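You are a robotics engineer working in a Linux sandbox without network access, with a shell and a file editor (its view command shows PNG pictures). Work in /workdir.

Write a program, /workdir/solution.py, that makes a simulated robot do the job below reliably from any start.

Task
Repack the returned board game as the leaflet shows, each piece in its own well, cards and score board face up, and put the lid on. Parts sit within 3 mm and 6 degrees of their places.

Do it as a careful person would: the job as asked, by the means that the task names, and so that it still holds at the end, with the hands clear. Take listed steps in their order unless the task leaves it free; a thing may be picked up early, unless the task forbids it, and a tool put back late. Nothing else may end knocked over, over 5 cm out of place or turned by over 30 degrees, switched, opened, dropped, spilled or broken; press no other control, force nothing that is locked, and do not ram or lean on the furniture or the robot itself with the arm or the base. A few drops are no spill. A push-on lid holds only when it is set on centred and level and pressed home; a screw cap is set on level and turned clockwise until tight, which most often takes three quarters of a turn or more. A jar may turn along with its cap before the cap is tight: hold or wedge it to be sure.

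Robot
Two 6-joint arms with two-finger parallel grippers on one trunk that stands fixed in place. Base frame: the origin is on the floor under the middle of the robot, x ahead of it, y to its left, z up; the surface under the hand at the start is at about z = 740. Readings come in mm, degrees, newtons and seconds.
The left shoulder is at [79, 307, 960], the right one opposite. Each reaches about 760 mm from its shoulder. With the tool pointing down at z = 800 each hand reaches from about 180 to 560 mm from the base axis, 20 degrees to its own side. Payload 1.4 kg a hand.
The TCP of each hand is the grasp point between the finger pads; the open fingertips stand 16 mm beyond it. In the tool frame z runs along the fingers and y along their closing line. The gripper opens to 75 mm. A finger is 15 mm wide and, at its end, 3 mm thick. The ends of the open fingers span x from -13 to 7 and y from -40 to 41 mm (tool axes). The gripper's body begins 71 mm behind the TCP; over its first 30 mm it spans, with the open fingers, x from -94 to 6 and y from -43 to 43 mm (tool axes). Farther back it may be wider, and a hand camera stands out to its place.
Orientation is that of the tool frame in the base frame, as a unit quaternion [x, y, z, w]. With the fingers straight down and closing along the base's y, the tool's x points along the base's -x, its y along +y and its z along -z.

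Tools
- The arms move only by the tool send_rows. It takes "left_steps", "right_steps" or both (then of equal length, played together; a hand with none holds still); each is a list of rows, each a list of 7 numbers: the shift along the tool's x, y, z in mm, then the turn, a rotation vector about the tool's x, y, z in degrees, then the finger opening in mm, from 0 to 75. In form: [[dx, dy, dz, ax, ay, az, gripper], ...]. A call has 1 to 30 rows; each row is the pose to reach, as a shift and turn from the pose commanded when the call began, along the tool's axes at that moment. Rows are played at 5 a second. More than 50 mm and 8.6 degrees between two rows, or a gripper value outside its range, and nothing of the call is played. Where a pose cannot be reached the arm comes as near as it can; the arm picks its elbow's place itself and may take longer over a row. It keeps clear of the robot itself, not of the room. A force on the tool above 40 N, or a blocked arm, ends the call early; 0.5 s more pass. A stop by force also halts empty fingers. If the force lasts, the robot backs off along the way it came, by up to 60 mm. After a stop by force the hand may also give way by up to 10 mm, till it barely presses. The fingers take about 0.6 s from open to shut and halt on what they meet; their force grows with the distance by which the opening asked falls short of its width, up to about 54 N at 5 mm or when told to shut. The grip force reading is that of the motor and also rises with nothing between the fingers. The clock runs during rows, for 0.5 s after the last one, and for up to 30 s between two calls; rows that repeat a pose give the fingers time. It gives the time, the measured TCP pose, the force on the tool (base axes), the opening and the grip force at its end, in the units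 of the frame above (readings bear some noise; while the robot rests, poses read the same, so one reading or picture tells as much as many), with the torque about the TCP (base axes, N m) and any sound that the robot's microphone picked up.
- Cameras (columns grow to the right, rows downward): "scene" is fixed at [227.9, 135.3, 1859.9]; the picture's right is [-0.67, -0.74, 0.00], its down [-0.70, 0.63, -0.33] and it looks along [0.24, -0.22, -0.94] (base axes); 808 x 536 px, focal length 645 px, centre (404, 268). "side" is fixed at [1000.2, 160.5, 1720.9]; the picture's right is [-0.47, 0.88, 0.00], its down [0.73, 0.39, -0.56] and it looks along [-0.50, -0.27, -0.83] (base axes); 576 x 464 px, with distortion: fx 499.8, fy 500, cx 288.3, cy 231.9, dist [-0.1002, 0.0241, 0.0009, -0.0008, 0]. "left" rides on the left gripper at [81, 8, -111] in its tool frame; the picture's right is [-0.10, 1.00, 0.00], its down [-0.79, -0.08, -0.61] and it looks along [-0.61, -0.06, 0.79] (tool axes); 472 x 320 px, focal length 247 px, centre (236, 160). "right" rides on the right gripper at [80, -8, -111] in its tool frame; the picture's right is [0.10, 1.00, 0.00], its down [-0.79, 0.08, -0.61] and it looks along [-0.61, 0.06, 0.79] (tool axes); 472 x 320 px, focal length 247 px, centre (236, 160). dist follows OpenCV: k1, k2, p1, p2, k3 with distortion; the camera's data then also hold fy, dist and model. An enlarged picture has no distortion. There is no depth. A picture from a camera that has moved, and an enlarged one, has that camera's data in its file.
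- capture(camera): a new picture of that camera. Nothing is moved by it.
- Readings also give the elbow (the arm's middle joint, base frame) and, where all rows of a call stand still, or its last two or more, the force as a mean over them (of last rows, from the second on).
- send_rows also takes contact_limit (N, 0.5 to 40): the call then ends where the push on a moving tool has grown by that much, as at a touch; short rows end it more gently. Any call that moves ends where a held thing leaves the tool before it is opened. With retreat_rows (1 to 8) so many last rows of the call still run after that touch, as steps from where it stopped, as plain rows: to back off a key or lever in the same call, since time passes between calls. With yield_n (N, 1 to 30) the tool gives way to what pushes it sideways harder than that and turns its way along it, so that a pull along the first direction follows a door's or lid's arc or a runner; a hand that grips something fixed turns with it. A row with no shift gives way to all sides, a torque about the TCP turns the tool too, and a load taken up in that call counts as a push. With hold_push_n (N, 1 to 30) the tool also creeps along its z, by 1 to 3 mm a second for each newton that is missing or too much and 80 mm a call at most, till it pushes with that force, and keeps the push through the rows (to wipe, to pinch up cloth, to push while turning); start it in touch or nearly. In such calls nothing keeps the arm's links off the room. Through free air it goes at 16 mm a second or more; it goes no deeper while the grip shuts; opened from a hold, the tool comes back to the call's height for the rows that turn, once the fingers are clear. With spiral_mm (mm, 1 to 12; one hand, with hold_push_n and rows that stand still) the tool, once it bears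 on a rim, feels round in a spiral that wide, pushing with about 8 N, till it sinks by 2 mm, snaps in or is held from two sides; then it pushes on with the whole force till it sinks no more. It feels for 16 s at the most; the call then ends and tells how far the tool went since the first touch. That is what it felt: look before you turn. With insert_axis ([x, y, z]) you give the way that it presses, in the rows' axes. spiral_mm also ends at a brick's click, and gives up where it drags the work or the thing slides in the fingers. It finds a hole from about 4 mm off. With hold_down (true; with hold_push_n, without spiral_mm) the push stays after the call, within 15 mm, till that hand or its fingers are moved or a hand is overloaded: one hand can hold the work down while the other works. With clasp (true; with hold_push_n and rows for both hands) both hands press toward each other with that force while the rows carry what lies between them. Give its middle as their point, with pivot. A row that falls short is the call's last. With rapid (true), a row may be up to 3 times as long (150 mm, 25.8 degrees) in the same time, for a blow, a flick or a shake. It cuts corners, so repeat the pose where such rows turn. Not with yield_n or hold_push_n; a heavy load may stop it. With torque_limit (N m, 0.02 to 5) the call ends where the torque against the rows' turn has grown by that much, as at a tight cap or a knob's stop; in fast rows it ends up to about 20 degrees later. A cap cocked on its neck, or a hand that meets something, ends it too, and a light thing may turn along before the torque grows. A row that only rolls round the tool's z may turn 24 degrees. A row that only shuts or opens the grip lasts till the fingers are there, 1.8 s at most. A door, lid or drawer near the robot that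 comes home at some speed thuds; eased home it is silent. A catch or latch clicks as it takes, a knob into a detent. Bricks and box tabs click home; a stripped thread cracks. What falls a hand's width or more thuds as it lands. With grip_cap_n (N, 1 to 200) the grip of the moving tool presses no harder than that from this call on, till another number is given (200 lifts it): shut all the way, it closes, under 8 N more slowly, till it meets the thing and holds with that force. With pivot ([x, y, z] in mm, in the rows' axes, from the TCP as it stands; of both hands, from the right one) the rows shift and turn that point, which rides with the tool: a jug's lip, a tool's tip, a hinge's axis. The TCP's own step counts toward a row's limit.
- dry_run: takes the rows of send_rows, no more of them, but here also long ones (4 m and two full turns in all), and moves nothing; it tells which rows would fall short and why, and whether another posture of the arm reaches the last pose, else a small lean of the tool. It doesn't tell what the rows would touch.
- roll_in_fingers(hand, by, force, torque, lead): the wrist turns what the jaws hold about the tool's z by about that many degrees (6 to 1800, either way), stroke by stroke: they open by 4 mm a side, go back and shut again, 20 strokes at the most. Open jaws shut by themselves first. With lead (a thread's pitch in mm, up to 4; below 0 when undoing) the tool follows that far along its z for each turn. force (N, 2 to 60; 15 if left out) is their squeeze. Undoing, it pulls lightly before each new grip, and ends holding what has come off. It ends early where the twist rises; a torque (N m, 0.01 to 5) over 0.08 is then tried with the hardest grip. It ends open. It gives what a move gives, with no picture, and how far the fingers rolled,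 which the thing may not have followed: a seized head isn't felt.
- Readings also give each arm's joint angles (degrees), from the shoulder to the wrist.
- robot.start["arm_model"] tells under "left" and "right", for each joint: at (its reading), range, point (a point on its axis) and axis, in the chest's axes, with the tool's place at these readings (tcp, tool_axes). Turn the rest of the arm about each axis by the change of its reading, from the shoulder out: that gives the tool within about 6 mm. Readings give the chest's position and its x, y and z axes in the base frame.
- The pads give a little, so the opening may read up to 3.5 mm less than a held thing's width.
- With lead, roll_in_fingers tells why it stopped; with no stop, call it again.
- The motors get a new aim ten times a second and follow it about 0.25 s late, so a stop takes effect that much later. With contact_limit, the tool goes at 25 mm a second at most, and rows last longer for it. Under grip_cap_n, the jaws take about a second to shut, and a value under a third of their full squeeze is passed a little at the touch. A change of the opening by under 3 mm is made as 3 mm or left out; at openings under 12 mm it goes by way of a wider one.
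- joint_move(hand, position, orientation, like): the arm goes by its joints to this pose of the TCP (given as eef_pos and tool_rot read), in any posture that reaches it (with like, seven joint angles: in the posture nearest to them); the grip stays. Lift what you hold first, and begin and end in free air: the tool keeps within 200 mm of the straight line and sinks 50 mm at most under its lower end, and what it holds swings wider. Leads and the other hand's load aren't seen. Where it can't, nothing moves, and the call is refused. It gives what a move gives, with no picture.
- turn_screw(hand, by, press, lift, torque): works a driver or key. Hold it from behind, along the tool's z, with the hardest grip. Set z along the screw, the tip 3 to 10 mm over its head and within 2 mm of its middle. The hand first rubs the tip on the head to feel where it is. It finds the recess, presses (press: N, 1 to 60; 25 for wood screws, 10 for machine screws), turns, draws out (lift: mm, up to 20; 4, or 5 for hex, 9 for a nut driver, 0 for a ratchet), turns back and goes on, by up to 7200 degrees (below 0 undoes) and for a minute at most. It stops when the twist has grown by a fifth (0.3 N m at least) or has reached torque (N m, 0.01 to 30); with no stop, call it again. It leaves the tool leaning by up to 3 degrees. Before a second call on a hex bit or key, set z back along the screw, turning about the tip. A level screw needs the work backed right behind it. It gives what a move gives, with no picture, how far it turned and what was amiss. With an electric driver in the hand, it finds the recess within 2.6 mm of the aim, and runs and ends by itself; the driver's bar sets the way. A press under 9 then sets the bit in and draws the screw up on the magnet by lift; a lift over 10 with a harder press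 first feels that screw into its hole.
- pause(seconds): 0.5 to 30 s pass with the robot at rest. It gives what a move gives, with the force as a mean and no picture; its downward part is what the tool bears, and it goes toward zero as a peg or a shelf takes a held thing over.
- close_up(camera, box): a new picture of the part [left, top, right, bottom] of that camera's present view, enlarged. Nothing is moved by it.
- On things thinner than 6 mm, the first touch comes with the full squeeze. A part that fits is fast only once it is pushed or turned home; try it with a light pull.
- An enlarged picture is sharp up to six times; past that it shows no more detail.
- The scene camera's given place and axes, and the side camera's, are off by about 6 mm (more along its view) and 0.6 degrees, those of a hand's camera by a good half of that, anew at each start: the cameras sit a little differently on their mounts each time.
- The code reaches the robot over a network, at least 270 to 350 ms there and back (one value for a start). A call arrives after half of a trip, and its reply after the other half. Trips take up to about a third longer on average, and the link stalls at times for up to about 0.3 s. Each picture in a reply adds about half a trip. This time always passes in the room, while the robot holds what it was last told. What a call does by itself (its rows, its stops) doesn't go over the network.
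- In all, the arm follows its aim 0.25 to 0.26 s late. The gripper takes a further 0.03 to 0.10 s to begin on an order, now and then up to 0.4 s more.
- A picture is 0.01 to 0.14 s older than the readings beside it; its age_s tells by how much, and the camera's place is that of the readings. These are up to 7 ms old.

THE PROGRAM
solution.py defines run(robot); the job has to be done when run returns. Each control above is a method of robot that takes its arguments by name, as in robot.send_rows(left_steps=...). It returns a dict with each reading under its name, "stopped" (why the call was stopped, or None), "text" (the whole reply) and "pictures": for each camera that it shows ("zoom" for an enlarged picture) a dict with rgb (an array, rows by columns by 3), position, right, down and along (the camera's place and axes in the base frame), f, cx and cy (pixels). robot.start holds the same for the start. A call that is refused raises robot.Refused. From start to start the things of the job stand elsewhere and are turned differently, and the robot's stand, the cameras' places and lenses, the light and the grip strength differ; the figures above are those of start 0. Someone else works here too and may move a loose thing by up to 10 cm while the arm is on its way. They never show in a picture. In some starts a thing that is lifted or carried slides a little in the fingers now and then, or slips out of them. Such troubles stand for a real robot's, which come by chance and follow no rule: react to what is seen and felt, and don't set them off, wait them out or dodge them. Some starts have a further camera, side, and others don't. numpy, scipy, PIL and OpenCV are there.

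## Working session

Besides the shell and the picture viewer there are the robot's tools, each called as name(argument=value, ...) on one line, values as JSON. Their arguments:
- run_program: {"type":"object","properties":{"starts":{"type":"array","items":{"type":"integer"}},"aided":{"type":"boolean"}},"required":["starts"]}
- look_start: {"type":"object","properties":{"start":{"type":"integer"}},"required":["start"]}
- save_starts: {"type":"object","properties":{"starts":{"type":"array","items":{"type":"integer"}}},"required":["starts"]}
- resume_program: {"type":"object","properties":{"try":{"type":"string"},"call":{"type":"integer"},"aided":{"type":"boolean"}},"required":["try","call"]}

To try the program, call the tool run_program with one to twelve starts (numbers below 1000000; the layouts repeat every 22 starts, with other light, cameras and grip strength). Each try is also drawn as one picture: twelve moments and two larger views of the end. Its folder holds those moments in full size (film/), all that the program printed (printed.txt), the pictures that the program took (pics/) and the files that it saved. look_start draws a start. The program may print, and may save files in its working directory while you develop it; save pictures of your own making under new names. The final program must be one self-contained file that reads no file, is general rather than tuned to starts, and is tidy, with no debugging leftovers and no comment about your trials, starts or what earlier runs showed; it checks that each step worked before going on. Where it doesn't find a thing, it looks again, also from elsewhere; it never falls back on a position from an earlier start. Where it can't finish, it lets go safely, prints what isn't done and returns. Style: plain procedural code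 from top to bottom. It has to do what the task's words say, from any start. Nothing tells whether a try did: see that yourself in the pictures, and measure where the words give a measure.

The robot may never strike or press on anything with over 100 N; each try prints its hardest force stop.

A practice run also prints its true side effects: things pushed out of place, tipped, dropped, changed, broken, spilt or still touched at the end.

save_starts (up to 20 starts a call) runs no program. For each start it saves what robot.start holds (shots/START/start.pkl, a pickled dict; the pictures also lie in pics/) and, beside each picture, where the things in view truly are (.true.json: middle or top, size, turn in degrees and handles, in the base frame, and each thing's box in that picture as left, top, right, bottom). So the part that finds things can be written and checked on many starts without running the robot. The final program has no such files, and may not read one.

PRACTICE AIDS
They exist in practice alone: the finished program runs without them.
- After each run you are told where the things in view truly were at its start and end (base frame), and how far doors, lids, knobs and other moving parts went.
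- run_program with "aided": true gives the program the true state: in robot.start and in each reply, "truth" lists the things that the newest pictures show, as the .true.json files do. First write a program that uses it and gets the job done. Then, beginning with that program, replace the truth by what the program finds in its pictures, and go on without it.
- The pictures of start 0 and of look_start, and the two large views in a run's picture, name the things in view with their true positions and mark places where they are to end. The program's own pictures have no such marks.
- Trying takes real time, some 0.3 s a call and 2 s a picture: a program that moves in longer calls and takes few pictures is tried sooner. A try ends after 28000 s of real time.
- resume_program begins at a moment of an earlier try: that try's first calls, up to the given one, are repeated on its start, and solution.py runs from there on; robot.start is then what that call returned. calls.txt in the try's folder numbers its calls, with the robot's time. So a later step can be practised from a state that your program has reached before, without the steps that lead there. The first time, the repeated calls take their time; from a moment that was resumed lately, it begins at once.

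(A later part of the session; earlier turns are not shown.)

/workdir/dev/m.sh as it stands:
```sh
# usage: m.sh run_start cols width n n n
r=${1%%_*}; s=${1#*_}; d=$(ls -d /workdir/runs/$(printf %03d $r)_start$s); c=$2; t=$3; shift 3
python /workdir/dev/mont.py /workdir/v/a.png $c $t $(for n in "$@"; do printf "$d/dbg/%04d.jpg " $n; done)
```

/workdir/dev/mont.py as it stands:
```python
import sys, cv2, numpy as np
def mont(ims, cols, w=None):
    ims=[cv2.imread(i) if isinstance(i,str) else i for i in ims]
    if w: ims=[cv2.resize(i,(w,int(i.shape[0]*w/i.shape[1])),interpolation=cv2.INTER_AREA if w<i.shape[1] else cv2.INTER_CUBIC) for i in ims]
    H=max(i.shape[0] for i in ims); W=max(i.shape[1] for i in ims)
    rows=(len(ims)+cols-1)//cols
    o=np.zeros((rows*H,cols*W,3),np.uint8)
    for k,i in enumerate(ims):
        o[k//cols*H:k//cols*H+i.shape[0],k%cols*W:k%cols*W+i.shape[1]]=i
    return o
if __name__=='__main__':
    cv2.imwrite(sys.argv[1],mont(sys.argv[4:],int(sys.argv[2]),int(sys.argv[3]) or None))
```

View /workdir/v/a.png

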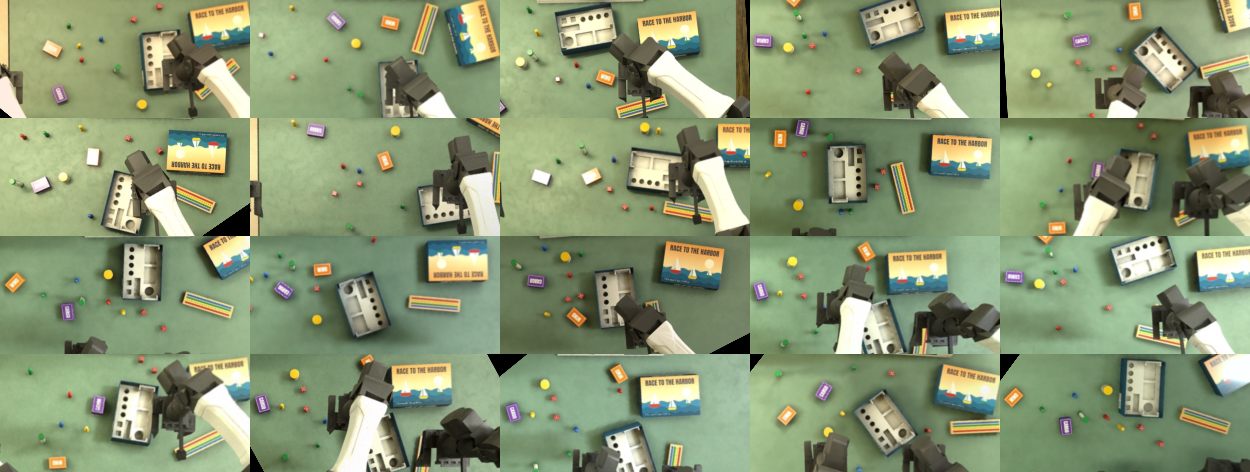

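```bash
cd /workdir && grep -n "tints\|MAT_TINT" src/*.py dev/dbg.py | cut -c1-170; grep -n "def new_world" -A32 src/*.py | cut -d- -f3- | cut -c1-150; grep -n "first die\|TROUBLE\|== state" runs/068_start144/log.txt | tail -60 | cut -c1-200
```

```text
src/p3_belief.py:38:    w = Record(robot=robot, value={}, index={}, cov=np.zeros((0, 0)), arms={}, tints={}, box=new_box(),
src/p4_sight.py:7:MAT_TINT, MAT_FROM_WHITE = np.array([-0.15, -0.29]), np.array([-0.21, -0.16])
src/p4_sight.py:48:    mat = (norm(tones - MAT_TINT, axis=-1) < 0.17) & (sample[..., 1] > 50)
src/p4_sight.py:50:        w.tints[camera] = np.median(tones[mat], 0), np.median(sample[mat, 1])
src/p4_sight.py:51:    view.tint, view.level = w.tints.get(camera, (MAT_TINT, 125.0))
src/p3_belief.py:37:def new_world(robot):
    w = Record(robot=robot, value={}, index={}, cov=np.zeros((0, 0)), arms={}, tints={}, box=new_box(),
               lid=new_lid(), pieces=new_pieces(), leaflet=None, overview=None, work_yaw=None,
               calibrated=False, clasped=False)
    w.things = [w.box, w.lid] + w.pieces
    w.box.edges, w.box.kinds = box_edges(w.pieces)
    w.box.marks = [(block(2 * (BOX_X - WALL), 2 * (BOX_Y - WALL), 0) + (0, 0, INSERT_TOP), "grey")]
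    pictures = robot.start["pictures"]
    for hand in HANDS:
        pose = read_pose(robot.start, hand)
        mount = inv(pose) @ picture_pose(pictures[hand])
        w.arms[hand] = Record(command=pose, joints=joints_for(hand, pose), mount=mount, opening=75.0,
                              width=robot.start[hand + "_gripper_width"], lead=np.zeros(6), extra=np.zeros(6),
                              parked=False)
        add_unknown(w, hand + " offset", np.zeros(6), OFFSET_SPREAD)
        add_unknown(w, hand + " sag", SAG.copy(), 0.6 * SAG + 1e-6)
        add_unknown(w, hand + " lash", LASH.copy(), np.full(6, 0.06 * DEG))
        add_unknown(w, hand + " base", shift(*shoulder(hand)), spread(4, 0.5))
        add_unknown(w, hand + " play", np.zeros(6), PLAY_SPREAD)
        add_unknown(w, hand + " bend", np.zeros(6), np.zeros(6))
        add_unknown(w, hand, mount, spread(4, 0.4))
    add_unknown(w, "scene", picture_pose(pictures["scene"]), spread((5, 5, 8), 0.6))
    for thing in w.things:
        add_unknown(w, thing.name, np.eye(4), np.ones(6))
    w.first_cov = w.cov.copy()
    return w


def note_joints(w, hand, joints):
    """Takes in a new reading; the more a joint has turned, the less is known of its play."""
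    arm, at = w.arms[hand], w.index[hand + " play"]
    keep = 0.97 * np.exp(-np.abs(joints - arm.joints) / (0.8 * DEG))
    arm.lead = np.clip(arm.lead + (joints - arm.joints) / (0.2 * DEG), -1, 1)
19:search scene first die [ 594. -114.  749.] -> first die [('first die', [0.73]), ('second die', [0.73]), ('red pawn', [0.57, 0.47])]
20:  fit 10 scene first die f3445 n113 share 0.90 step [-0.14  0.29 -0.06] [-0.01  0.01 -5.1 ] chi 0.5 
66:    first die (array([ 594.08, -133.26,  749.  ]), np.float64(39.2), np.float64(1.0)) 
74:== state 65
85:== state 79
119:== state 113
151:== state 151
180:== state 185
201:== state 209
233:== state 245
234:PACK first die 2.7 right 20.0 t=420/277
235:  again first die [0.82, 0.76] [0.95, 0.95, 0.95]
236:  fit 134 right first die f876 n163 share 0.95 step [-0.02 -2.01 -1.72] [-0.02  0.19 -0.52] chi 0.9 
237:  fit 135 right first die f1230 n230 share 1.00 step [-0.96  2.26  0.27] [0.05 0.08 0.23] chi 2.1 
238:  fit 136 right first die f1166 n223 share 0.92 step [-0.    0.02 -0.35] [-0.03  0.03 -0.04] chi 0.4 
241:  fit 137 right first die f905 n68 share 0.96 step [ 3.11  2.5  -0.35] [ 0.14 -0.54  0.15] chi 1.4 
244:  fit 138 right first die f910 n68 share 0.96 step [ 0.4   0.37 -0.41] [ 0.21 -0.37  0.02] chi 0.3 
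246:  fit 139 right first die f910 n68 share 0.96 step [ 0.23  0.23 -0.24] [ 0.1  -0.22  0.  ] chi 0.3 
247:  fit 140 right first die f912 n82 share 0.83 step [-2.36 -0.13  1.18] [-0.08 23.15 -0.42] chi 2.7 
250:  fit 141 right first die f1026 n101 share 0.63 step [-0.23 -0.3  -0.12] [-0.41 20.44 -0.14] chi 2.5 
253:  fit 142 right first die f904 n103 share 0.60 step [-1.9  -0.16  4.17] [-0.07  3.15 -0.11] chi 1.5 
255:  fit 143 right first die f904 n102 share 0.57 step [-0.48 -0.06  0.22] [-0.1   3.08 -0.16] chi 1.2 
256:TROUBLE the first die is not held so that it can go into its well t=462/304
265:    first die (array([ 310.24, -413.05,  875.51]), np.float64(-24.5), np.float64(-0.28)) 
273:== state 272
274:TROUBLE there is no place to put the first die down t=470/309
283:    first die (array([ 310.12, -412.96,  875.52]), np.float64(-24.5), np.float64(-0.28)) 
291:== state 275
292:TROUBLE there is no place to put the first die down t=474/311
301:    first die (array([ 310.04, -412.82,  875.62]), np.float64(-24.5), np.float64(-0.28)) 
309:== state 278
310:TROUBLE there is no place to put the first die down t=478/313
319:    first die (array([ 310.04, -412.82,  875.62]), np.float64(-24.5), np.float64(-0.28)) 
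327:== state 281
328:TROUBLE there is no place to put the first die down t=481/315
337:    first die (array([ 309.94, -412.8 ,  875.71]), np.float64(-24.5), np.float64(-0.28)) 
345:== state 284
346:TROUBLE there is no place to put the first die down t=485/317
355:    first die (array([ 309.93, -412.73,  875.72]), np.float64(-24.5), np.float64(-0.28)) 
363:== state 287
364:TROUBLE there is no place to put the first die down t=488/319
```

```bash
cd /workdir && cat src/p8_pieces.py
```

```text
# ---------------------------------------------------------------- keeping things in sight

def share_needed(thing):
    """How much of a thing's outline has to fit; one that rests on the rim of its well lies partly in the dark."""
    return 0.4 if thing.perched else 0.55


def find_again(w, view, thing, reach):
    """Matches and fits a thing that lies within reach of where it was; tells whether it is there."""
    pose, cov = pose_of(w, thing), w.cov.copy()
    on_mat = is_on_mat(thing, pose)
    matches = match(w, view, thing, [pose], reach, facing=True, ground="any")[:1]
    if on_mat:
        matches.append(best_match(w, view, thing, rest_of(thing, pose), pose, reach))

    def fit_from(start, need=np.inf):
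        moved = as_step(inv(pose) @ start)
        w.cov = cov.copy()
        mm, degrees = max(2, norm(moved[:3]) - 8), max(3, norm(moved[3:]) / DEG - 8)
        loosen(w, thing, flat_spread(mm, degrees) if on_mat else spread(mm, degrees))
        return fit(w, view, thing, start, 6 if thing.size.max() > 100 else 3.5, need)

    starts = [nearest_turn(thing, start, pose) for score, start in matches if score > 0.2] + [pose]
    dbg("  again", thing.name, [round(m[0], 2) for m in matches], [round(float(fit_from(s)), 2) for s in starts])  #DBG
    return fit_from(max(starts, key=fit_from), share_needed(thing)) >= share_needed(thing)


def follow(w, view, thing):
    """Fits a thing that should lie where it was, but may have been pushed."""
    need = share_needed(thing)
    if fit(w, view, thing, need=need, surprise=3.5 if thing is w.box else 5) >= need:
        return True
    loosen(w, thing, flat_spread(4, 2) if is_on_mat(thing, pose_of(w, thing)) else spread(3, 4))
    return fit(w, view, thing, reach=5, need=need) >= need or find_again(w, view, thing, 30)


def views_of(w, camera, thing, margin):
    """A camera's view of a thing; for the lid, which shows little but a dark side to a low hand, then the scene's."""
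    yield view_of(w, camera, thing, margin)
    if thing is w.lid and camera in HANDS:
        yield view_of(w, "scene", thing, 24)


def see(w, camera, thing, margin=8.0):
    if not any(follow(w, view, thing) for view in views_of(w, camera, thing, margin)):
        thing.found, thing.doubted = False, thing in w.pieces and thing.failures > 0
        raise Trouble("the %s is not where it was" % thing.name)
    if thing is w.box:
        follow_box(w)


def follow_held(w, view, piece, need, looseness=1):
    """Fits a piece that should sit in the fingers as it did, and gives the share that fits."""
    if w.arms[piece.holder].width < piece.width / 2:
        raise Trouble("the %s has slipped out of the fingers" % piece.name)
    loosen(w, piece, spread((0.2, 0.1, 0.4), (max(0.2, piece.swivel / 12), 0.8, 0.2)) * looseness)
    return fit(w, view, piece, need=need, surprise=4)


def see_held(w, piece):
    """Looks, well above all else, how a piece sits in the fingers, and raises Slid if that has changed much."""
    hand, held, at = piece.holder, w.value[piece.name], w.index[piece.name]
    view = view_of(w, hand, piece, 14)
    share, support = follow_held(w, view, piece, np.inf), piece.support
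    cov, values, pads = w.cov.copy(), dict(w.value), tool_pose(w, hand) @ shift(*PAD)
    slides = [pads @ shift(0, 0, mm) @ turn(Y, degrees * DEG) @ turn(X, aside * DEG) @ shift(*-PAD) @ held
              for aside in (0, -12, 12) if abs(aside) < 2 * piece.swivel
              for degrees in (0, -12, 12, -26, 26) for mm in (0, 4, -4, 8, 12)]
    near = share >= (0.6 if piece.die else 0.72)
    best_start(w, view, piece, slides[:1 if near else None], spread((3, 0.3, 3), (piece.swivel, 10, 0.7)), 2.5)
    better = fit(w, view, piece)
    moved = as_step(inv(held) @ w.value[piece.name])
    beyond_doubt = moved @ inv(cov[at, at] + w.cov[at, at]) @ moved > 3.5 ** 2
    slid = as_step(shift(*-PAD) @ w.value[piece.name] @ inv(held) @ shift(*PAD))
    dbg("  slide?", round(share, 2), round(better, 2), support, piece.support, slid / spread(1, 1), np.sqrt(moved @ inv(cov[at, at] + w.cov[at, at]) @ moved).round(1))  #DBG
    if better < 0.55 or piece.support < support * (0.97 if beyond_doubt and near else 1.18):
        w.cov, w.value = cov, values
        if fit(w, view, piece, need=0.35, surprise=4) < 0.35:
            raise Trouble("the %s is not seen in the fingers" % piece.name)
    elif np.abs(slid / spread(2, 4)).max() > 1:
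        dbg("SLID", slid / spread(1, 1))  #DBG
        raise Slid("the %s has slid in the fingers" % piece.name)


def fit_lengthwise(w, view, board):
    """Fits the score board, which may have slid along its length, and tells whether it was seen."""
    lengthwise = w.index[board.name].start
    w.cov[lengthwise, lengthwise] += 4 ** 2
    start = max((pose_of(w, board) @ shift(mm) for mm in (0, -4, 4, -8, 8, -12, 12)),
                key=lambda start: fit(w, view, board, start, need=np.inf, surprise=5))
    return fit(w, view, board, start, surprise=5) >= 0.45


def read_pips(w, view, die):
    """Notes which face a die shows and tells whether that was plain; the pips tell well how the die lies."""
    pose = inv(camera_belief(w, view.camera)[0]) @ pose_of(w, die)
    rgb = sample(view, project(view, carry(pose, np.vstack([PIP_SPOTS, BETWEEN_PIPS])))[None])[0] + 1
    paleness = rgb.min(1) / rgb.max(1)
    paleness = paleness[:9] - np.median(paleness[9:])
    shown = paleness > 0.55 * paleness.max()
    plain = shows_top(view, pose) and paleness.max() > 0.2 and shown.sum() <= 6 and (shown == shown[::-1]).all()
    if plain:
        die.lines = pips(PIP_SPOTS[shown])
    return plain


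def locate(w, hand, thing):
    """Makes sure that nothing has been moved, and finds a thing exactly from the hand above it."""
    w.overview = take_view(w, "scene")
    gone = [other for other in w.things if other.found and not other.packed and not still_there(w, other)]
    if thing.die:
        thing.lines = []
    view = not gone and next((view for view in views_of(w, hand, thing, 24) if find_again(w, view, thing, 22)), None)
    if not view:
        for other in gone or [thing]:
            other.found = False
        thing.doubted = not gone and thing in w.pieces
        raise Trouble("the %s is not where it was" % (gone or [thing])[0].name)
    if thing.die:
        read_pips(w, view, thing)


# ---------------------------------------------------------------- dragging things over the mat

# In which parts of its way a thing is shifted along x, shifted along y, and turned.
TIMINGS = [((0, 1), (0, 1), (0, 1)), ((0, 0.6), (0.4, 1), (0, 1)), ((0, 0.5), (0, 0.5), (0.5, 1)),
           ((0.5, 1), (0.5, 1), (0, 0.5)), ((0, 0.7), (0, 0.7), (0.3, 1)), ((0, 1), (0, 1), (0.5, 0.95)),
           ((0, 0.35), (0.3, 1), (0.3, 0.7))]
# How far below a thing's top the fingertips aim, to hold it by friction.
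PUSH = 14.0


def ground_way(start, place, spin, timing):
    shares = ramp(np.linspace(0, 1, 50)[:, None], *np.transpose(timing))
    way = turn(Z, spin * shares[:, 2]) @ shift(*-start[:3, 3]) @ start
    way[:, :3, 3] = start[:3, 3] + np.r_[place - start[:2, 3], 0] * shares
    return way


def is_hit(thing, way, solids, margin):
    """Whether a thing that is dragged along a way comes nearer to a solid than the margin, and than it is."""
    balls = footprint(thing)
    return any(gap.min() < min(margin, gap[0] - 1) for gap in (clearance(way, balls, [solid]) for solid in solids))


def dragging_plan(w, thing, way, hold, slack):
    """The hand and the grip that take a thing farthest along a way, and how many of its poses they reach."""
    grips, opening, push = hold
    grips, move = np.array(grips), (inv(way[0]) @ way[-1])[:3, 3]
    heading = move @ grips[:, :3, :3] / (norm(move) + 1)
    # A fingertip that bears down while it runs ahead of the wrist digs in.
    ahead = heading @ (50, 0, 182) + np.abs(heading[:, 1]) * opening / 2
    awkward = 2 * (1 + grips[:, 2, 2]) + 3 * ramp(ahead, 10, 50) * bool(push)
    awkward += np.random.default_rng(thing.failures).uniform(0, min(thing.failures, 4), len(grips))
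    options, least = [], len(way) / (8 if thing is w.box else 1.5)
    for hand in HANDS:
        for grip, extra, cost in zip(grips, awkward, strain(w, hand, way @ grips[:, None], slack)):
            reached = int(np.argmin(np.r_[np.isfinite(cost), False]))
            options += [(cost[:end].max() + extra + 8 * (1 - end / len(way)), hand, grip, end)
                        for end in {reached, reached * 4 // 5, reached // 2} if end > least]
    held = [thing] + [piece for piece in w.pieces if piece.packed and thing is w.box]
    others, balls = obstacles(w, held), hand_points(opening)
    for _, hand, grip, end in possible(options)[:150]:
        tools = way[:end] @ grip
        ways = approach(tools[[0, -1]], REACH_IN)
        if (np.isfinite(strain(w, hand, ways, slack)).all()
                and clearance(ways[0], balls, solids_of(w, held)).min() > -0.5
                and clearance(np.concatenate([tools, *ways]), balls, others).min() > 6 - 1.5 * slack):
            return hand, grip, end
    return None


def fingertips_on(point, yaw, tilt, roll=0):
    """The tool's pose with the lowest edge of its fingertips on a point."""
    axes = turn(Z, yaw) @ turn(Y, -tilt * DEG) @ DOWN @ turn(Z, roll * DEG)
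    return shift(*point) @ axes @ shift(-FINGER_FRONT, FINGER[0, 2] * np.sign(roll), -FINGER[0, 0])


def top_grips(thing, inset=None):
    """Tool poses in a thing's frame with the fingertips on its top: at its middle, or inset from its near edges."""
    poses = []
    for yaw in around(24):
        place = np.sign(np.round([np.cos(yaw), np.sin(yaw)], 3)) * (inset - thing.size[:2] / 2) if inset else (0, 0)
        poses += [fingertips_on((*place, thing.size[2] / 2), yaw, tilt) for tilt in (10, 22, 34)]
    return poses


def drag(w, thing, ways, *holds):
    """Slides a thing along the first of some ways that a hand can follow, and tells whether there was one.

    Each hold gives grips, an opening and a push in mm. With a push the fingers bear on the thing, else they pinch it.
    """
    for slack, hold, way in product((0, SLACK), holds, ways):
        plan = dragging_plan(w, thing, way, hold, slack)
        if plan:
            break
    else:
        return False
    (hand, grip, end), (_, opening, push) = plan, hold
    dbg("DRAG", thing.name, hand, end, way[0][:2, 3], way[end - 1][:2, 3], round(yaw_of(way[end - 1]) / DEG), grip[:3, 3], round(yaw_of(grip) / DEG), np.degrees(np.arccos(-grip[2, 2])).round())  #DBG
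    take_over(w, hand)
    w.arms[hand].opening = opening
    travel(w, hand, approach(way[0] @ grip, REACH_IN)[-1])
    locate(w, hand, thing)
    for distance in (22, 3 * bool(push)):
        start = nearest_turn(thing, pose_of(w, thing), way[0])
        close_in(w, hand, shift(*PAD), approach(start @ grip, [distance])[0] @ shift(*PAD), 1.8, 2, pace=8)
        if distance > 3:
            see(w, hand, thing)
    thing.found = False
    tools = [tool_pose(w, hand)]
    if push:
        tools += between(tools[-1], raised(start @ grip, -push), 4, 3)
    else:
        set_fingers(w, hand, 0, 3, grip_cap_n=45 if thing is w.box else GRIP_FORCE)
    for pose in way[end - 1:2:-4][::-1]:
        tools += between(tools[-1], raised(pose @ grip, -push), 9, 4)
    lead(w, {hand: tools[1:]}, 3)
    if not push:
        close_in(w, hand, inv(grip), way[end - 1], (5, 5, 50), (90, 90, 2), 2)
        set_fingers(w, hand, opening, 2)
    slide(w, hand, approach(tool_pose(w, hand), REACH_IN)[-1], 10)
    park(w, hand)
    suppose(w, thing, way[end - 1], flat_spread(15, 8))
    thing.found = find_again(w, view_of(w, "scene", thing, 50), thing, 45)
    dbg("DRAGGED", thing.found, pose_of(w, thing)[:2, 3], round(yaw_of(pose_of(w, thing)) / DEG))  #DBG
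    if not thing.found:
        survey(w)
    follow_box(w)
    return True


def drag_nearer(w, thing):
    """Slides a thing that lies far out towards the robot, held anyhow, and tells whether it could."""
    start = pose_of(w, thing)
    away = min((start[:2, 3] - shoulder(hand)[:2] for hand in HANDS), key=norm)
    if norm(away) < 540 or not is_on_mat(thing, start):
        return False
    ways = [ground_way(start, start[:2, 3] - turn(Z, aside * DEG)[:2, :2] @ away * length / norm(away), 0, TIMINGS[0])
            for length in (90, 50) for aside in (0, -25, 25, -50, 50)]
    ways = [way for way in ways if not is_hit(thing, way, obstacles(w, [thing])[1:], 20)]
    level, yaws = inv(start) @ shift(*start[:3, 3]), range(-90, 91, 10)
    pinches = [level @ pose @ shift(z=-back) for back in (0, 4)
               for pose, _ in grips(5, [(yaw, 0) for yaw in yaws], (32, 42, 49, 54.5, 58.5))]
    holds = [(pinches, min(norm(thing.size[:2]) + OPEN_TO_GRIP, 75), 0)]
    if thing.size.max() > 100:
        holds.append((top_grips(thing, 20), 14, PUSH))
    # Rolled so that its camera is out of the way, the hand lies flatter and reaches farther than it can grip.
    top = 0, 0, extent(thing, start)[1][2] - start[2, 3]
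    holds.append(([level @ fingertips_on(top, yaw * DEG, tilt, roll)
                   for yaw, tilt, roll in product(yaws, (50, 56, 62), (-60, 60))], 0, 9))
    return drag(w, thing, ways, *holds)


# ---------------------------------------------------------------- handling the pieces

GRIP_FORCE = 25
CARRY_HEIGHT = BOX_TOP + 14


def pick_up(w, hand, piece, grip):
    take_over(w, hand)
    w.arms[hand].opening = opening_for(w, pose_of(w, piece), grip)
    tool = way_to_thing(w, hand, piece, pose_of(w, piece), grip)[1] @ grip[0]
    travel(w, hand, approach(tool, REACH_IN)[-1])
    locate(w, hand, piece)
    cost, pose = way_to_thing(w, hand, piece, pose_of(w, piece), grip, true_joints(w, hand, tool), SLACK)
    if not np.isfinite(cost):
        raise Trouble("the %s cannot be gripped as planned" % piece.name)
    seize = inv(pose_of(w, piece)) @ pose @ grip[0]
    above = extent(piece, pose)[1][2] + 4 - carry(pose @ grip[0], [(0, 0, 16)])[0, 2]
    for distance, mm in ((min(above / 0.88, 40), 2.0), (0, 1.5), (0, 1.2)):
        goal = approach(pose_of(w, piece) @ seize, [distance])[0]
        close_in(w, hand, shift(*PAD), goal @ shift(*PAD), mm, 1.5, pace=8 if distance else 4)
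        if mm > 1.2:
            see(w, hand, piece)
    # The shutting fingers push the piece to their middle and turn it square with their pads.
    off = as_step(shift(*-PAD) @ inv(tool_pose(w, hand)) @ pose_of(w, piece) @ seize @ shift(*PAD))
    dbg("  grip error", off / spread(1, 1))  #DBG
    held = shift(*PAD) @ as_pose(off * (1, 0, 1, 0, 1, 0)) @ shift(*-PAD) @ inv(seize)
    piece.perched, piece.alarms = False, 0
    set_fingers(w, hand, 0, 3, grip_cap_n=GRIP_FORCE)
    dbg("  width", w.arms[hand].width, grip[1])  #DBG
    if abs(w.arms[hand].width - grip[1] + 1) > 4.5:
        piece.found = False
        raise Trouble("the fingers missed the %s" % piece.name)
    suppose(w, piece, tool_pose(w, hand) @ held, spread((1, 0.35, 1), (1, 2, 0.7)), hand)
    piece.width = grip[1]
    slide(w, hand, approach(tool_pose(w, hand), [22], is_in_box(w, pose))[0], 6, 0)
    rise(w, hand, CARRY_HEIGHT)


def grip_on(w, piece):
    return inv(w.value[piece.name]), piece.width


def despite_slides(w, step, piece, *details):
    """Does a step with a piece that is held, and begins it anew when the piece slides in the fingers."""
    for _ in range(5):
        try:
            see_held(w, piece)
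            return step(w, piece, *details)
        except Slid:
            rise(w, piece.holder, CARRY_HEIGHT)
            if piece.name == "tub" and is_in_box(w, raised(pose_of(w, piece), -CARRY_HEIGHT)):
                # Its pale body, which tells how it leans, stands out only against the mat.
                swing(w, piece.holder, WAITING)
                loosen(w, piece, spread((2, 0, 2), (0, 8, 0)))
    raise Trouble("the %s keeps sliding in the fingers" % piece.name)


def release(w, piece, rest, doubt):
    """Opens the fingers a little, and draws the hand back from a piece that should come to rest at a pose."""
    hand = piece.holder
    suppose(w, piece, rest, doubt)
    set_fingers(w, hand, piece.width + OPEN_TO_RELEASE, 2)
    tool = tool_pose(w, hand)
    lead(w, {hand: between(tool, approach(tool, [38])[0], 6, 2)})


def put_down(w, piece, place, watch=True):
    """Sets a piece that is held down on the mat."""
    hand = piece.holder
    cost, place, tool = way_to_rest(w, hand, piece, place, grip_on(w, piece), LEANS_AT_NEED, SLACK)
    if not np.isfinite(cost):
        raise Trouble("the %s cannot be put down as planned" % piece.name)
    travel(w, hand, approach(tool, [CARRY_HEIGHT])[0])
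    if watch:
        see_held(w, piece)
    close_in(w, hand, shift(*PAD), approach(tool, [8])[0] @ shift(*PAD), 1.5, 1.5, pace=8)
    drop = extent(piece, pose_of(w, piece))[0][2] - TABLE + 2.5
    for _ in range(3):
        start = tool_pose(w, hand)
        lead(w, {hand: between(start, raised(start, -drop), 2, 2)})
        dbg("  touch", drop, (start - tool_pose(w, hand))[2, 3], w.arms[hand].force)  #DBG
        if (start - tool_pose(w, hand))[2, 3] < drop - 1.5:
            break
        drop = 3.5
    # A hand that still pushes would spring onto the mat as it opens.
    lead(w, {hand: [tool_pose(w, hand)]})
    release(w, piece, shift(*(pose_of(w, piece) - place)[:2, 3]) @ place, flat_spread(2, 3))
    see(w, hand, piece, 24)


def lay_down(w, piece):
    """Puts a piece that is held back on the mat, however it may sit in the fingers."""
    hand, grip = piece.holder, grip_on(w, piece)
    plans = possible(plan for rest in piece.rests
                     for plan in resting_plans(w, piece, hand, grip, rest, hand, (), LEANS_AT_NEED))
    if not plans:
        raise Trouble("there is no place to put the %s down" % piece.name)
    put_down(w, piece, plans[0][1], False)


def insert(w, piece):
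    """Lowers a piece that is held into its well, watching both, and lets it go there."""
    hand = piece.holder
    cost, free = way_to_seat(w, hand, piece, grip_on(w, piece), pose_of(w, w.box), SLACK)
    if not np.isfinite(cost):
        raise Trouble("the %s is not held so that it can go into its well" % piece.name)
    low, high = extent(piece, free)
    depth = piece.rim - low[2]
    turns = np.array([2, 2, np.degrees(1 / (high - low)[:2].max())]).clip(0.4, 2)

    def steer(height, aside=(0, 0), mm=0.0, tries=1, pace=1.5):
        goal = pose_of(w, w.box) @ shift(*aside, depth + height) @ free
        close_in(w, hand, w.value[piece.name], goal, mm, turns, tries, pace)

    def look(touched=False):
        """Where the piece is against the mouth of its well; it counts as higher if one end of it is."""
        view = view_of(w, hand, piece, 22)
        if follow_held(w, view, piece, 0.35) < 0.35 and not (touched and follow_held(w, view, piece, 0.5, 4) >= 0.5):
            dbg("SLID? lost")  #DBG
            # A dark piece is hard to tell from the mouth of its well; in the end the look from higher up has to do.
            piece.alarms += 1
            if piece.alarms <= 2:
                raise Slid("the %s has slid in the fingers" % piece.name)
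        if touched:
            loosen(w, w.box, flat_spread(0.7, 0.25))
        if fit(w, view, w.box, need=0.6, surprise=3.5) < 0.6:
            see(w, hand, w.box)
        if piece.size.max() > 100:
            # The ends of a long piece lie out of the hand camera's view.
            view = view_of(w, "scene", w.box, 15)
            fit(w, view, w.box, need=0.5, surprise=5)
            fit_lengthwise(w, view, piece)
        dbg("  look", as_step(inv(free) @ inv(pose_of(w, w.box)) @ pose_of(w, piece))[3:] / DEG, (inv(pose_of(w, w.box)) @ pose_of(w, piece) - free)[:3, 3] - (0, 0, depth), w.arms[hand].force)  #DBG
        off = inv(pose_of(w, w.box)) @ pose_of(w, piece) - free
        return off[:3, 3] + (0, 0, max(0, (block(*piece.size) @ off[2, :3]).max() - 1.3) - depth)

    travel(w, hand, raised(pose_of(w, w.box) @ free, CARRY_HEIGHT - low[2]) @ inv(w.value[piece.name]))
    see_held(w, piece)
    see(w, hand, w.box)
    steer(9, mm=2.0, tries=2, pace=8)
    see(w, hand, w.box)
    toward = (inv(pose_of(w, w.box)) @ tool_pose(w, hand))[:2, 0]
    for aside in np.array([0, 0, 1.0, -1.0, 0, 2.0, -2.0])[:, None] * toward:
        for _ in range(3):
            steer(2.5, aside, (0.7, 0.7, 1.2), 3, 3)
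            if np.abs(look()[:2] - aside).max() < 0.9:
                break
        for height in (-1, -5):
            steer(max(height, -depth - 1), aside)
        if look(True)[2] < max(-2.8, 0.6 - depth):
            break
    else:
        raise Trouble("the %s does not go into its well" % piece.name)
    for _ in range(2):
        steer(-depth - 1, aside, (3, 3, 1.7), 1, 2)
    release(w, piece, pose_of(w, piece), spread(2, 4))
    see(w, hand, w.box)
    if not is_seated(w, hand, piece):
        raise Trouble("the %s has not settled in its well" % piece.name)


def set_aside(w, piece, entries, keep_clear=(), limit=np.inf):
    """Moves a piece to a better place on the mat, if one is found at a cost under the limit."""
    cost, hand, grip, place = staging_plan(w, piece, entries, keep_clear)
    dbg("STAGE", piece.name, round(cost, 1), hand, None if place is None else place[:3, 3])  #DBG
    if cost < limit:
        pick_up(w, hand, piece, grip)
        despite_slides(w, put_down, piece, place)
    return cost < limit


def make_room(w, piece, keep_clear=()):
    """Moves the nearest neighbour away from a piece that cannot be gripped."""
    place = pose_of(w, piece)[:3, 3]
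    others = possible((gaps(place, solids_of(w, [other])[0]), other) for other in w.pieces
                      if other is not piece and not other.packed)
    for distance, other in others:
        if distance < 190 and set_aside(w, other, [], list(keep_clear) + [(shift(*place), np.full(3, 190.0))]):
            return
    piece.found, piece.doubted = False, piece in w.pieces
    raise Trouble("no hand can grip the %s" % piece.name)


def pack(w, piece):
    """Takes a piece one step towards its well."""
    entries = ways_in(w, piece, pose_of(w, w.box))
    cost, hand, grip = direct_plan(w, piece, pose_of(w, piece), entries)
    dbg("PACK", piece.name, round(cost, 1), hand, grip and np.degrees(np.arccos(-(piece.seat @ grip[0])[2, 2])).round())  #DBG
    if cost > 3 and set_aside(w, piece, entries, limit=cost - 1):
        return
    if not np.isfinite(cost):
        return drag_nearer(w, piece) or make_room(w, piece)
    pick_up(w, hand, piece, grip)
    despite_slides(w, insert, piece)


def inspect(w, pieces):
    """Looks once more whether pieces lie in their wells, before they are covered."""
    sides = []
    for _ in range(3):
        hand = look_from_new_side(w, np.mean([pose_of(w, piece)[:3, 3] for piece in pieces], 0) + (0, 0, 18), sides)
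        see(w, hand or "scene", w.box)
        pieces = [piece for piece in pieces if not is_seated(w, hand or "scene", piece)]
        if not pieces:
            return
        if any(piece.found for piece in pieces):
            break
    raise Trouble("the %s is no longer in its well" % pieces[0].name)
```

```bash
cd /workdir && sed -n 233,258p runs/068_start144/log.txt | cut -c1-200; sh dev/m.sh 68_144 3 450 137 138 139 140 141 143; grep -n "def resting_plans" -B32 -A32 src/p7_plan.py | cut -d- -f2- | cut -c1-150
```

```text
== state 245
PACK first die 2.7 right 20.0 t=420/277
  again first die [0.82, 0.76] [0.95, 0.95, 0.95]
  fit 134 right first die f876 n163 share 0.95 step [-0.02 -2.01 -1.72] [-0.02  0.19 -0.52] chi 0.9 
  fit 135 right first die f1230 n230 share 1.00 step [-0.96  2.26  0.27] [0.05 0.08 0.23] chi 2.1 
  fit 136 right first die f1166 n223 share 0.92 step [-0.    0.02 -0.35] [-0.03  0.03 -0.04] chi 0.4 
  grip error [-0.09 -0.96 -0.35 -0.04 -0.44 -0.01]
  width 17.3 18
  fit 137 right first die f905 n68 share 0.96 step [ 3.11  2.5  -0.35] [ 0.14 -0.54  0.15] chi 1.4 
  slide? 0.33 0.96 33 65 [-3.6   0.03 -2.39  0.16 -0.51 -0.21] 4.1
SLID [-3.6   0.03 -2.39  0.16 -0.51 -0.21] t=451/292
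  fit 138 right first die f910 n68 share 0.96 step [ 0.4   0.37 -0.41] [ 0.21 -0.37  0.02] chi 0.3 
  slide? 0.96 0.96 65 65 [-0.36  0.04  0.57  0.06 -0.42 -0.05] 0.4
  fit 139 right first die f910 n68 share 0.96 step [ 0.23  0.23 -0.24] [ 0.1  -0.22  0.  ] chi 0.3 
  fit 140 right first die f912 n82 share 0.83 step [-2.36 -0.13  1.18] [-0.08 23.15 -0.42] chi 2.7 
  slide? 0.59 0.83 41 68 [ 0.37 -0.1   5.97 -0.3  35.14  0.3 ] 24.2
SLID [ 0.37 -0.1   5.97 -0.3  35.14  0.3 ] t=457/299
  fit 141 right first die f1026 n101 share 0.63 step [-0.23 -0.3  -0.12] [-0.41 20.44 -0.14] chi 2.5 
  slide? 0.44 0.63 36 64 [-2.39 -0.26  2.26 -0.01 46.44  0.01] 12.4
SLID [-2.39 -0.26  2.26 -0.01 46.44  0.01] t=460/302
  fit 142 right first die f904 n103 share 0.60 step [-1.9  -0.16  4.17] [-0.07  3.15 -0.11] chi 1.5 
  slide? 0.57 0.6 58 62 [ 0.05 -0.14 -0.23  0.03  3.15  0.08] 0.8
  fit 143 right first die f904 n102 share 0.57 step [-0.48 -0.06  0.22] [-0.1   3.08 -0.16] chi 1.2 
TROUBLE the first die is not held so that it can go into its well t=462/304
left off [-0.5   0.45 -0.61 -1.09 -2.17  0.23] base [-5.41  6.1  -0.03 -0.01 -1.22  0.12] mount [  79.1     6.85 -108.9 ] given [  81.06    8.39 -111.28]
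right off [-0.19  0.34 -0.38  2.87 -0.78 -1.56] base [ 9.87  1.15  0.45 -0.01 -0.43 -0.05] mount [  83.36   -6.79 -111.36] given [  80.64   -7.21 -109.99]
    After failures the costs are shuffled, so that another grip gets its turn.
    """
    backs = (0, 3, 5.5) if is_in_box(w, pose_of(w, piece)) else (0,)
    chance = np.random.default_rng(piece.failures)
    return [(back / 3 + chance.uniform(0, np.clip(piece.failures - 1, 0, 2)), (pose @ shift(z=-back), width))
            for back in backs for pose, width in piece.grips]


def ways_in(w, piece, box):
    return possible((cost + way_to_seat(w, hand, piece, grip, box)[0], hand, grip)
                    for hand in HANDS for cost, grip in grips_on(w, piece))


def direct_plan(w, piece, pose, entries):
    """The cost, the hand and the grip with which a piece best goes from a pose into its well."""
    best = (np.inf, None, None)
    for cost, hand, grip in entries:
        if cost < best[0]:
            best = cheapest(best, (cost + way_to_thing(w, hand, piece, pose, grip)[0], hand, grip))
    return best


def free_spots(w, thing, keep_clear=()):
    """Places on the mat with room for a thing, each with a cost that grows as the room shrinks."""
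    points = np.c_[SPOTS, np.full(len(SPOTS), TABLE + 8)]
    solids = obstacles(w, [thing])[1:] + list(keep_clear)
    room = np.min([gaps(points, solid) for solid in solids], 0) - thing.size.max() / 2
    cost = np.where(room > 18, 2 * ramp(room, 70, 18) ** 2, np.inf)
    cost += norm(SPOTS - pose_of(w, thing)[:2, 3], axis=1) / 600
    return possible(zip(cost, SPOTS))


146:def resting_plans(w, piece, hand, grip, rest, taker, keep_clear=(), leans=LEANS):
    """The costs and poses of the best few places where a hand could put a piece down for the hand that takes it."""
    tilts = np.degrees(np.arccos(np.clip(-(rest @ piece.turns @ grip[0])[:, 2, 2], -1, 1)))
    if tilts.min() > 60 + max(leans):
        return []
    spots = [(cost + max(abs(norm(spot - shoulder(either)[:2]) - 360) for either in (hand, taker)) / 120, spot)
             for cost, spot in free_spots(w, piece, keep_clear)]
    return possible((cost + way[0], way[1]) for cost, spot in possible(spots)[:6]
                    for pose in lying_ways(piece, rest, spot, 0.5 * piece.size.max(), 45 * DEG)
                    for way in [way_to_rest(w, hand, piece, pose, grip, leans)])


def staging_plan(w, piece, entries, keep_clear=()):
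    """The cost, the hand, the grip and the pose for setting a piece down where it is easily put into its well."""
    pose = pose_of(w, piece)
    picks = possible((cost + way_to_thing(w, hand, piece, pose, grip)[0], hand, grip)
                     for hand in HANDS for cost, grip in grips_on(w, piece))
    best = (np.inf, None, None, None)
    rests = possible((12 * round(tipping(piece, rest, piece.seat) / (90 * DEG)), rest) for rest in piece.rests)
    for wrong_way, rest in rests:
        for first, hand, grip in picks:
            if first + wrong_way >= best[0]:
                break
            taker = cheapest((np.inf, hand), *((cost + 2 * (other != hand), other) for cost, other, _ in entries))[1]
            for second, place in (plan for taker in dict.fromkeys((taker, hand))
                                  for plan in resting_plans(w, piece, hand, grip, rest, taker, keep_clear)[:10]):
                if first + second + wrong_way < best[0]:
                    third = wrong_way or min(direct_plan(w, piece, place, entries)[0], 8)
                    best = cheapest(best, (first + second + third, hand, grip, place))
    return best
```

View /workdir/v/a.png

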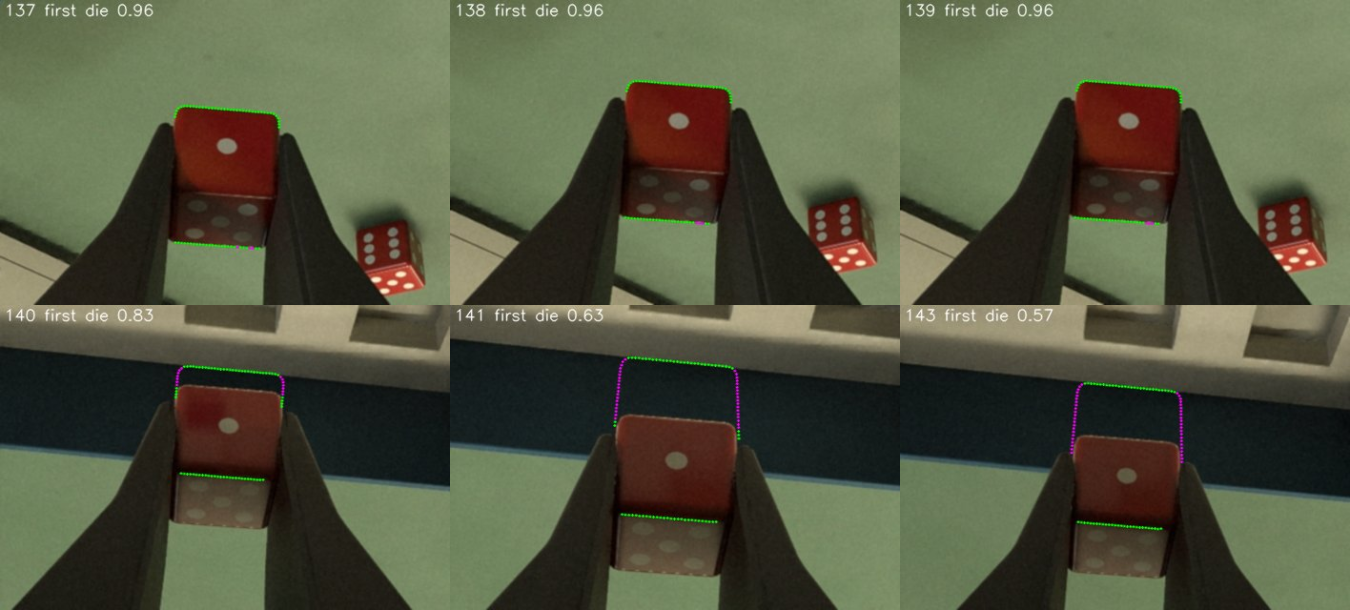

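```bash
cd /workdir && cat src/pz_run.py
```

```text
# ---------------------------------------------------------------- the job

def free_hands(w):
    """Opens the hands, unless they still hold a piece."""
    if w.clasped:
        unclasp_lid(w)
        w.lid.found = False
    for hand, arm in w.arms.items():
        if abs(arm.width - arm.opening) > 3:
            set_fingers(w, hand, arm.opening, 2)
        piece = held_by(w, hand)
        if piece and arm.width < piece.width / 2:
            suppose(w, piece, pose_of(w, piece), spread(5, 5))
            piece.found = False
        if arm.opening == 0 and not held_by(w, hand):
            set_fingers(w, hand, arm.width + 10, 2)


def next_thing(w):
    """The thing whose turn it is."""
    if w.box.found and not box_is_placed(w):
        return w.box
    return next(thing for thing in w.pieces + [w.lid] if not thing.packed)


def next_step(w):
    """Does the first thing that is still to do."""
    for piece in w.pieces:
        if piece.holder:
            return lay_down(w, piece)
    missing = [thing.name for thing in w.things if not thing.found]
    if missing:
        raise Trouble("not found: " + ", ".join(missing))
    thing = next_thing(w)
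    thing.tries += 1
    if thing is w.box:
        return place_box(w)
    if thing is w.lid:
        return close_box(w)
    if thing is w.pieces[-1] and not is_in_box(w, pose_of(w, thing)):
        inspect(w, w.pieces[:-1])
    pack(w, thing)


def finish(w):
    """Puts down what is still held and takes the hands away."""
    for hand in HANDS:
        for _ in range(3):
            with suppress(Trouble):
                free_hands(w)
                if held_by(w, hand):
                    lay_down(w, held_by(w, hand))
                park(w, hand)
                break


def run(robot):
    robot = _Count(robot)  #DBG
    w = new_world(robot)
    look_round = True
    look_round = dbg_load(w)  #DBG
    while not w.lid.packed and all(thing.failures < 7 and thing.tries < 14 for thing in w.things):
        try:
            if look_round:
                free_hands(w)
                survey(w)
                dbg_state(w)  #DBG
            look_round = False
            dbg_save(w)  #DBG
            next_step(w)
        except Trouble as trouble:
            print("Trouble: %s." % trouble)
            dbg("TROUBLE", trouble)  #DBG
            next_thing(w).failures += 1
            next_thing(w).failures += 2 * ("not found" in str(trouble))  #DBG
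            look_round = True
    finish(w)
    left = [thing.name for thing in w.pieces + [w.lid] if not thing.packed]
    print("Not done: %s." % ", ".join(left) if left else "The game is packed and its lid is on.")
```

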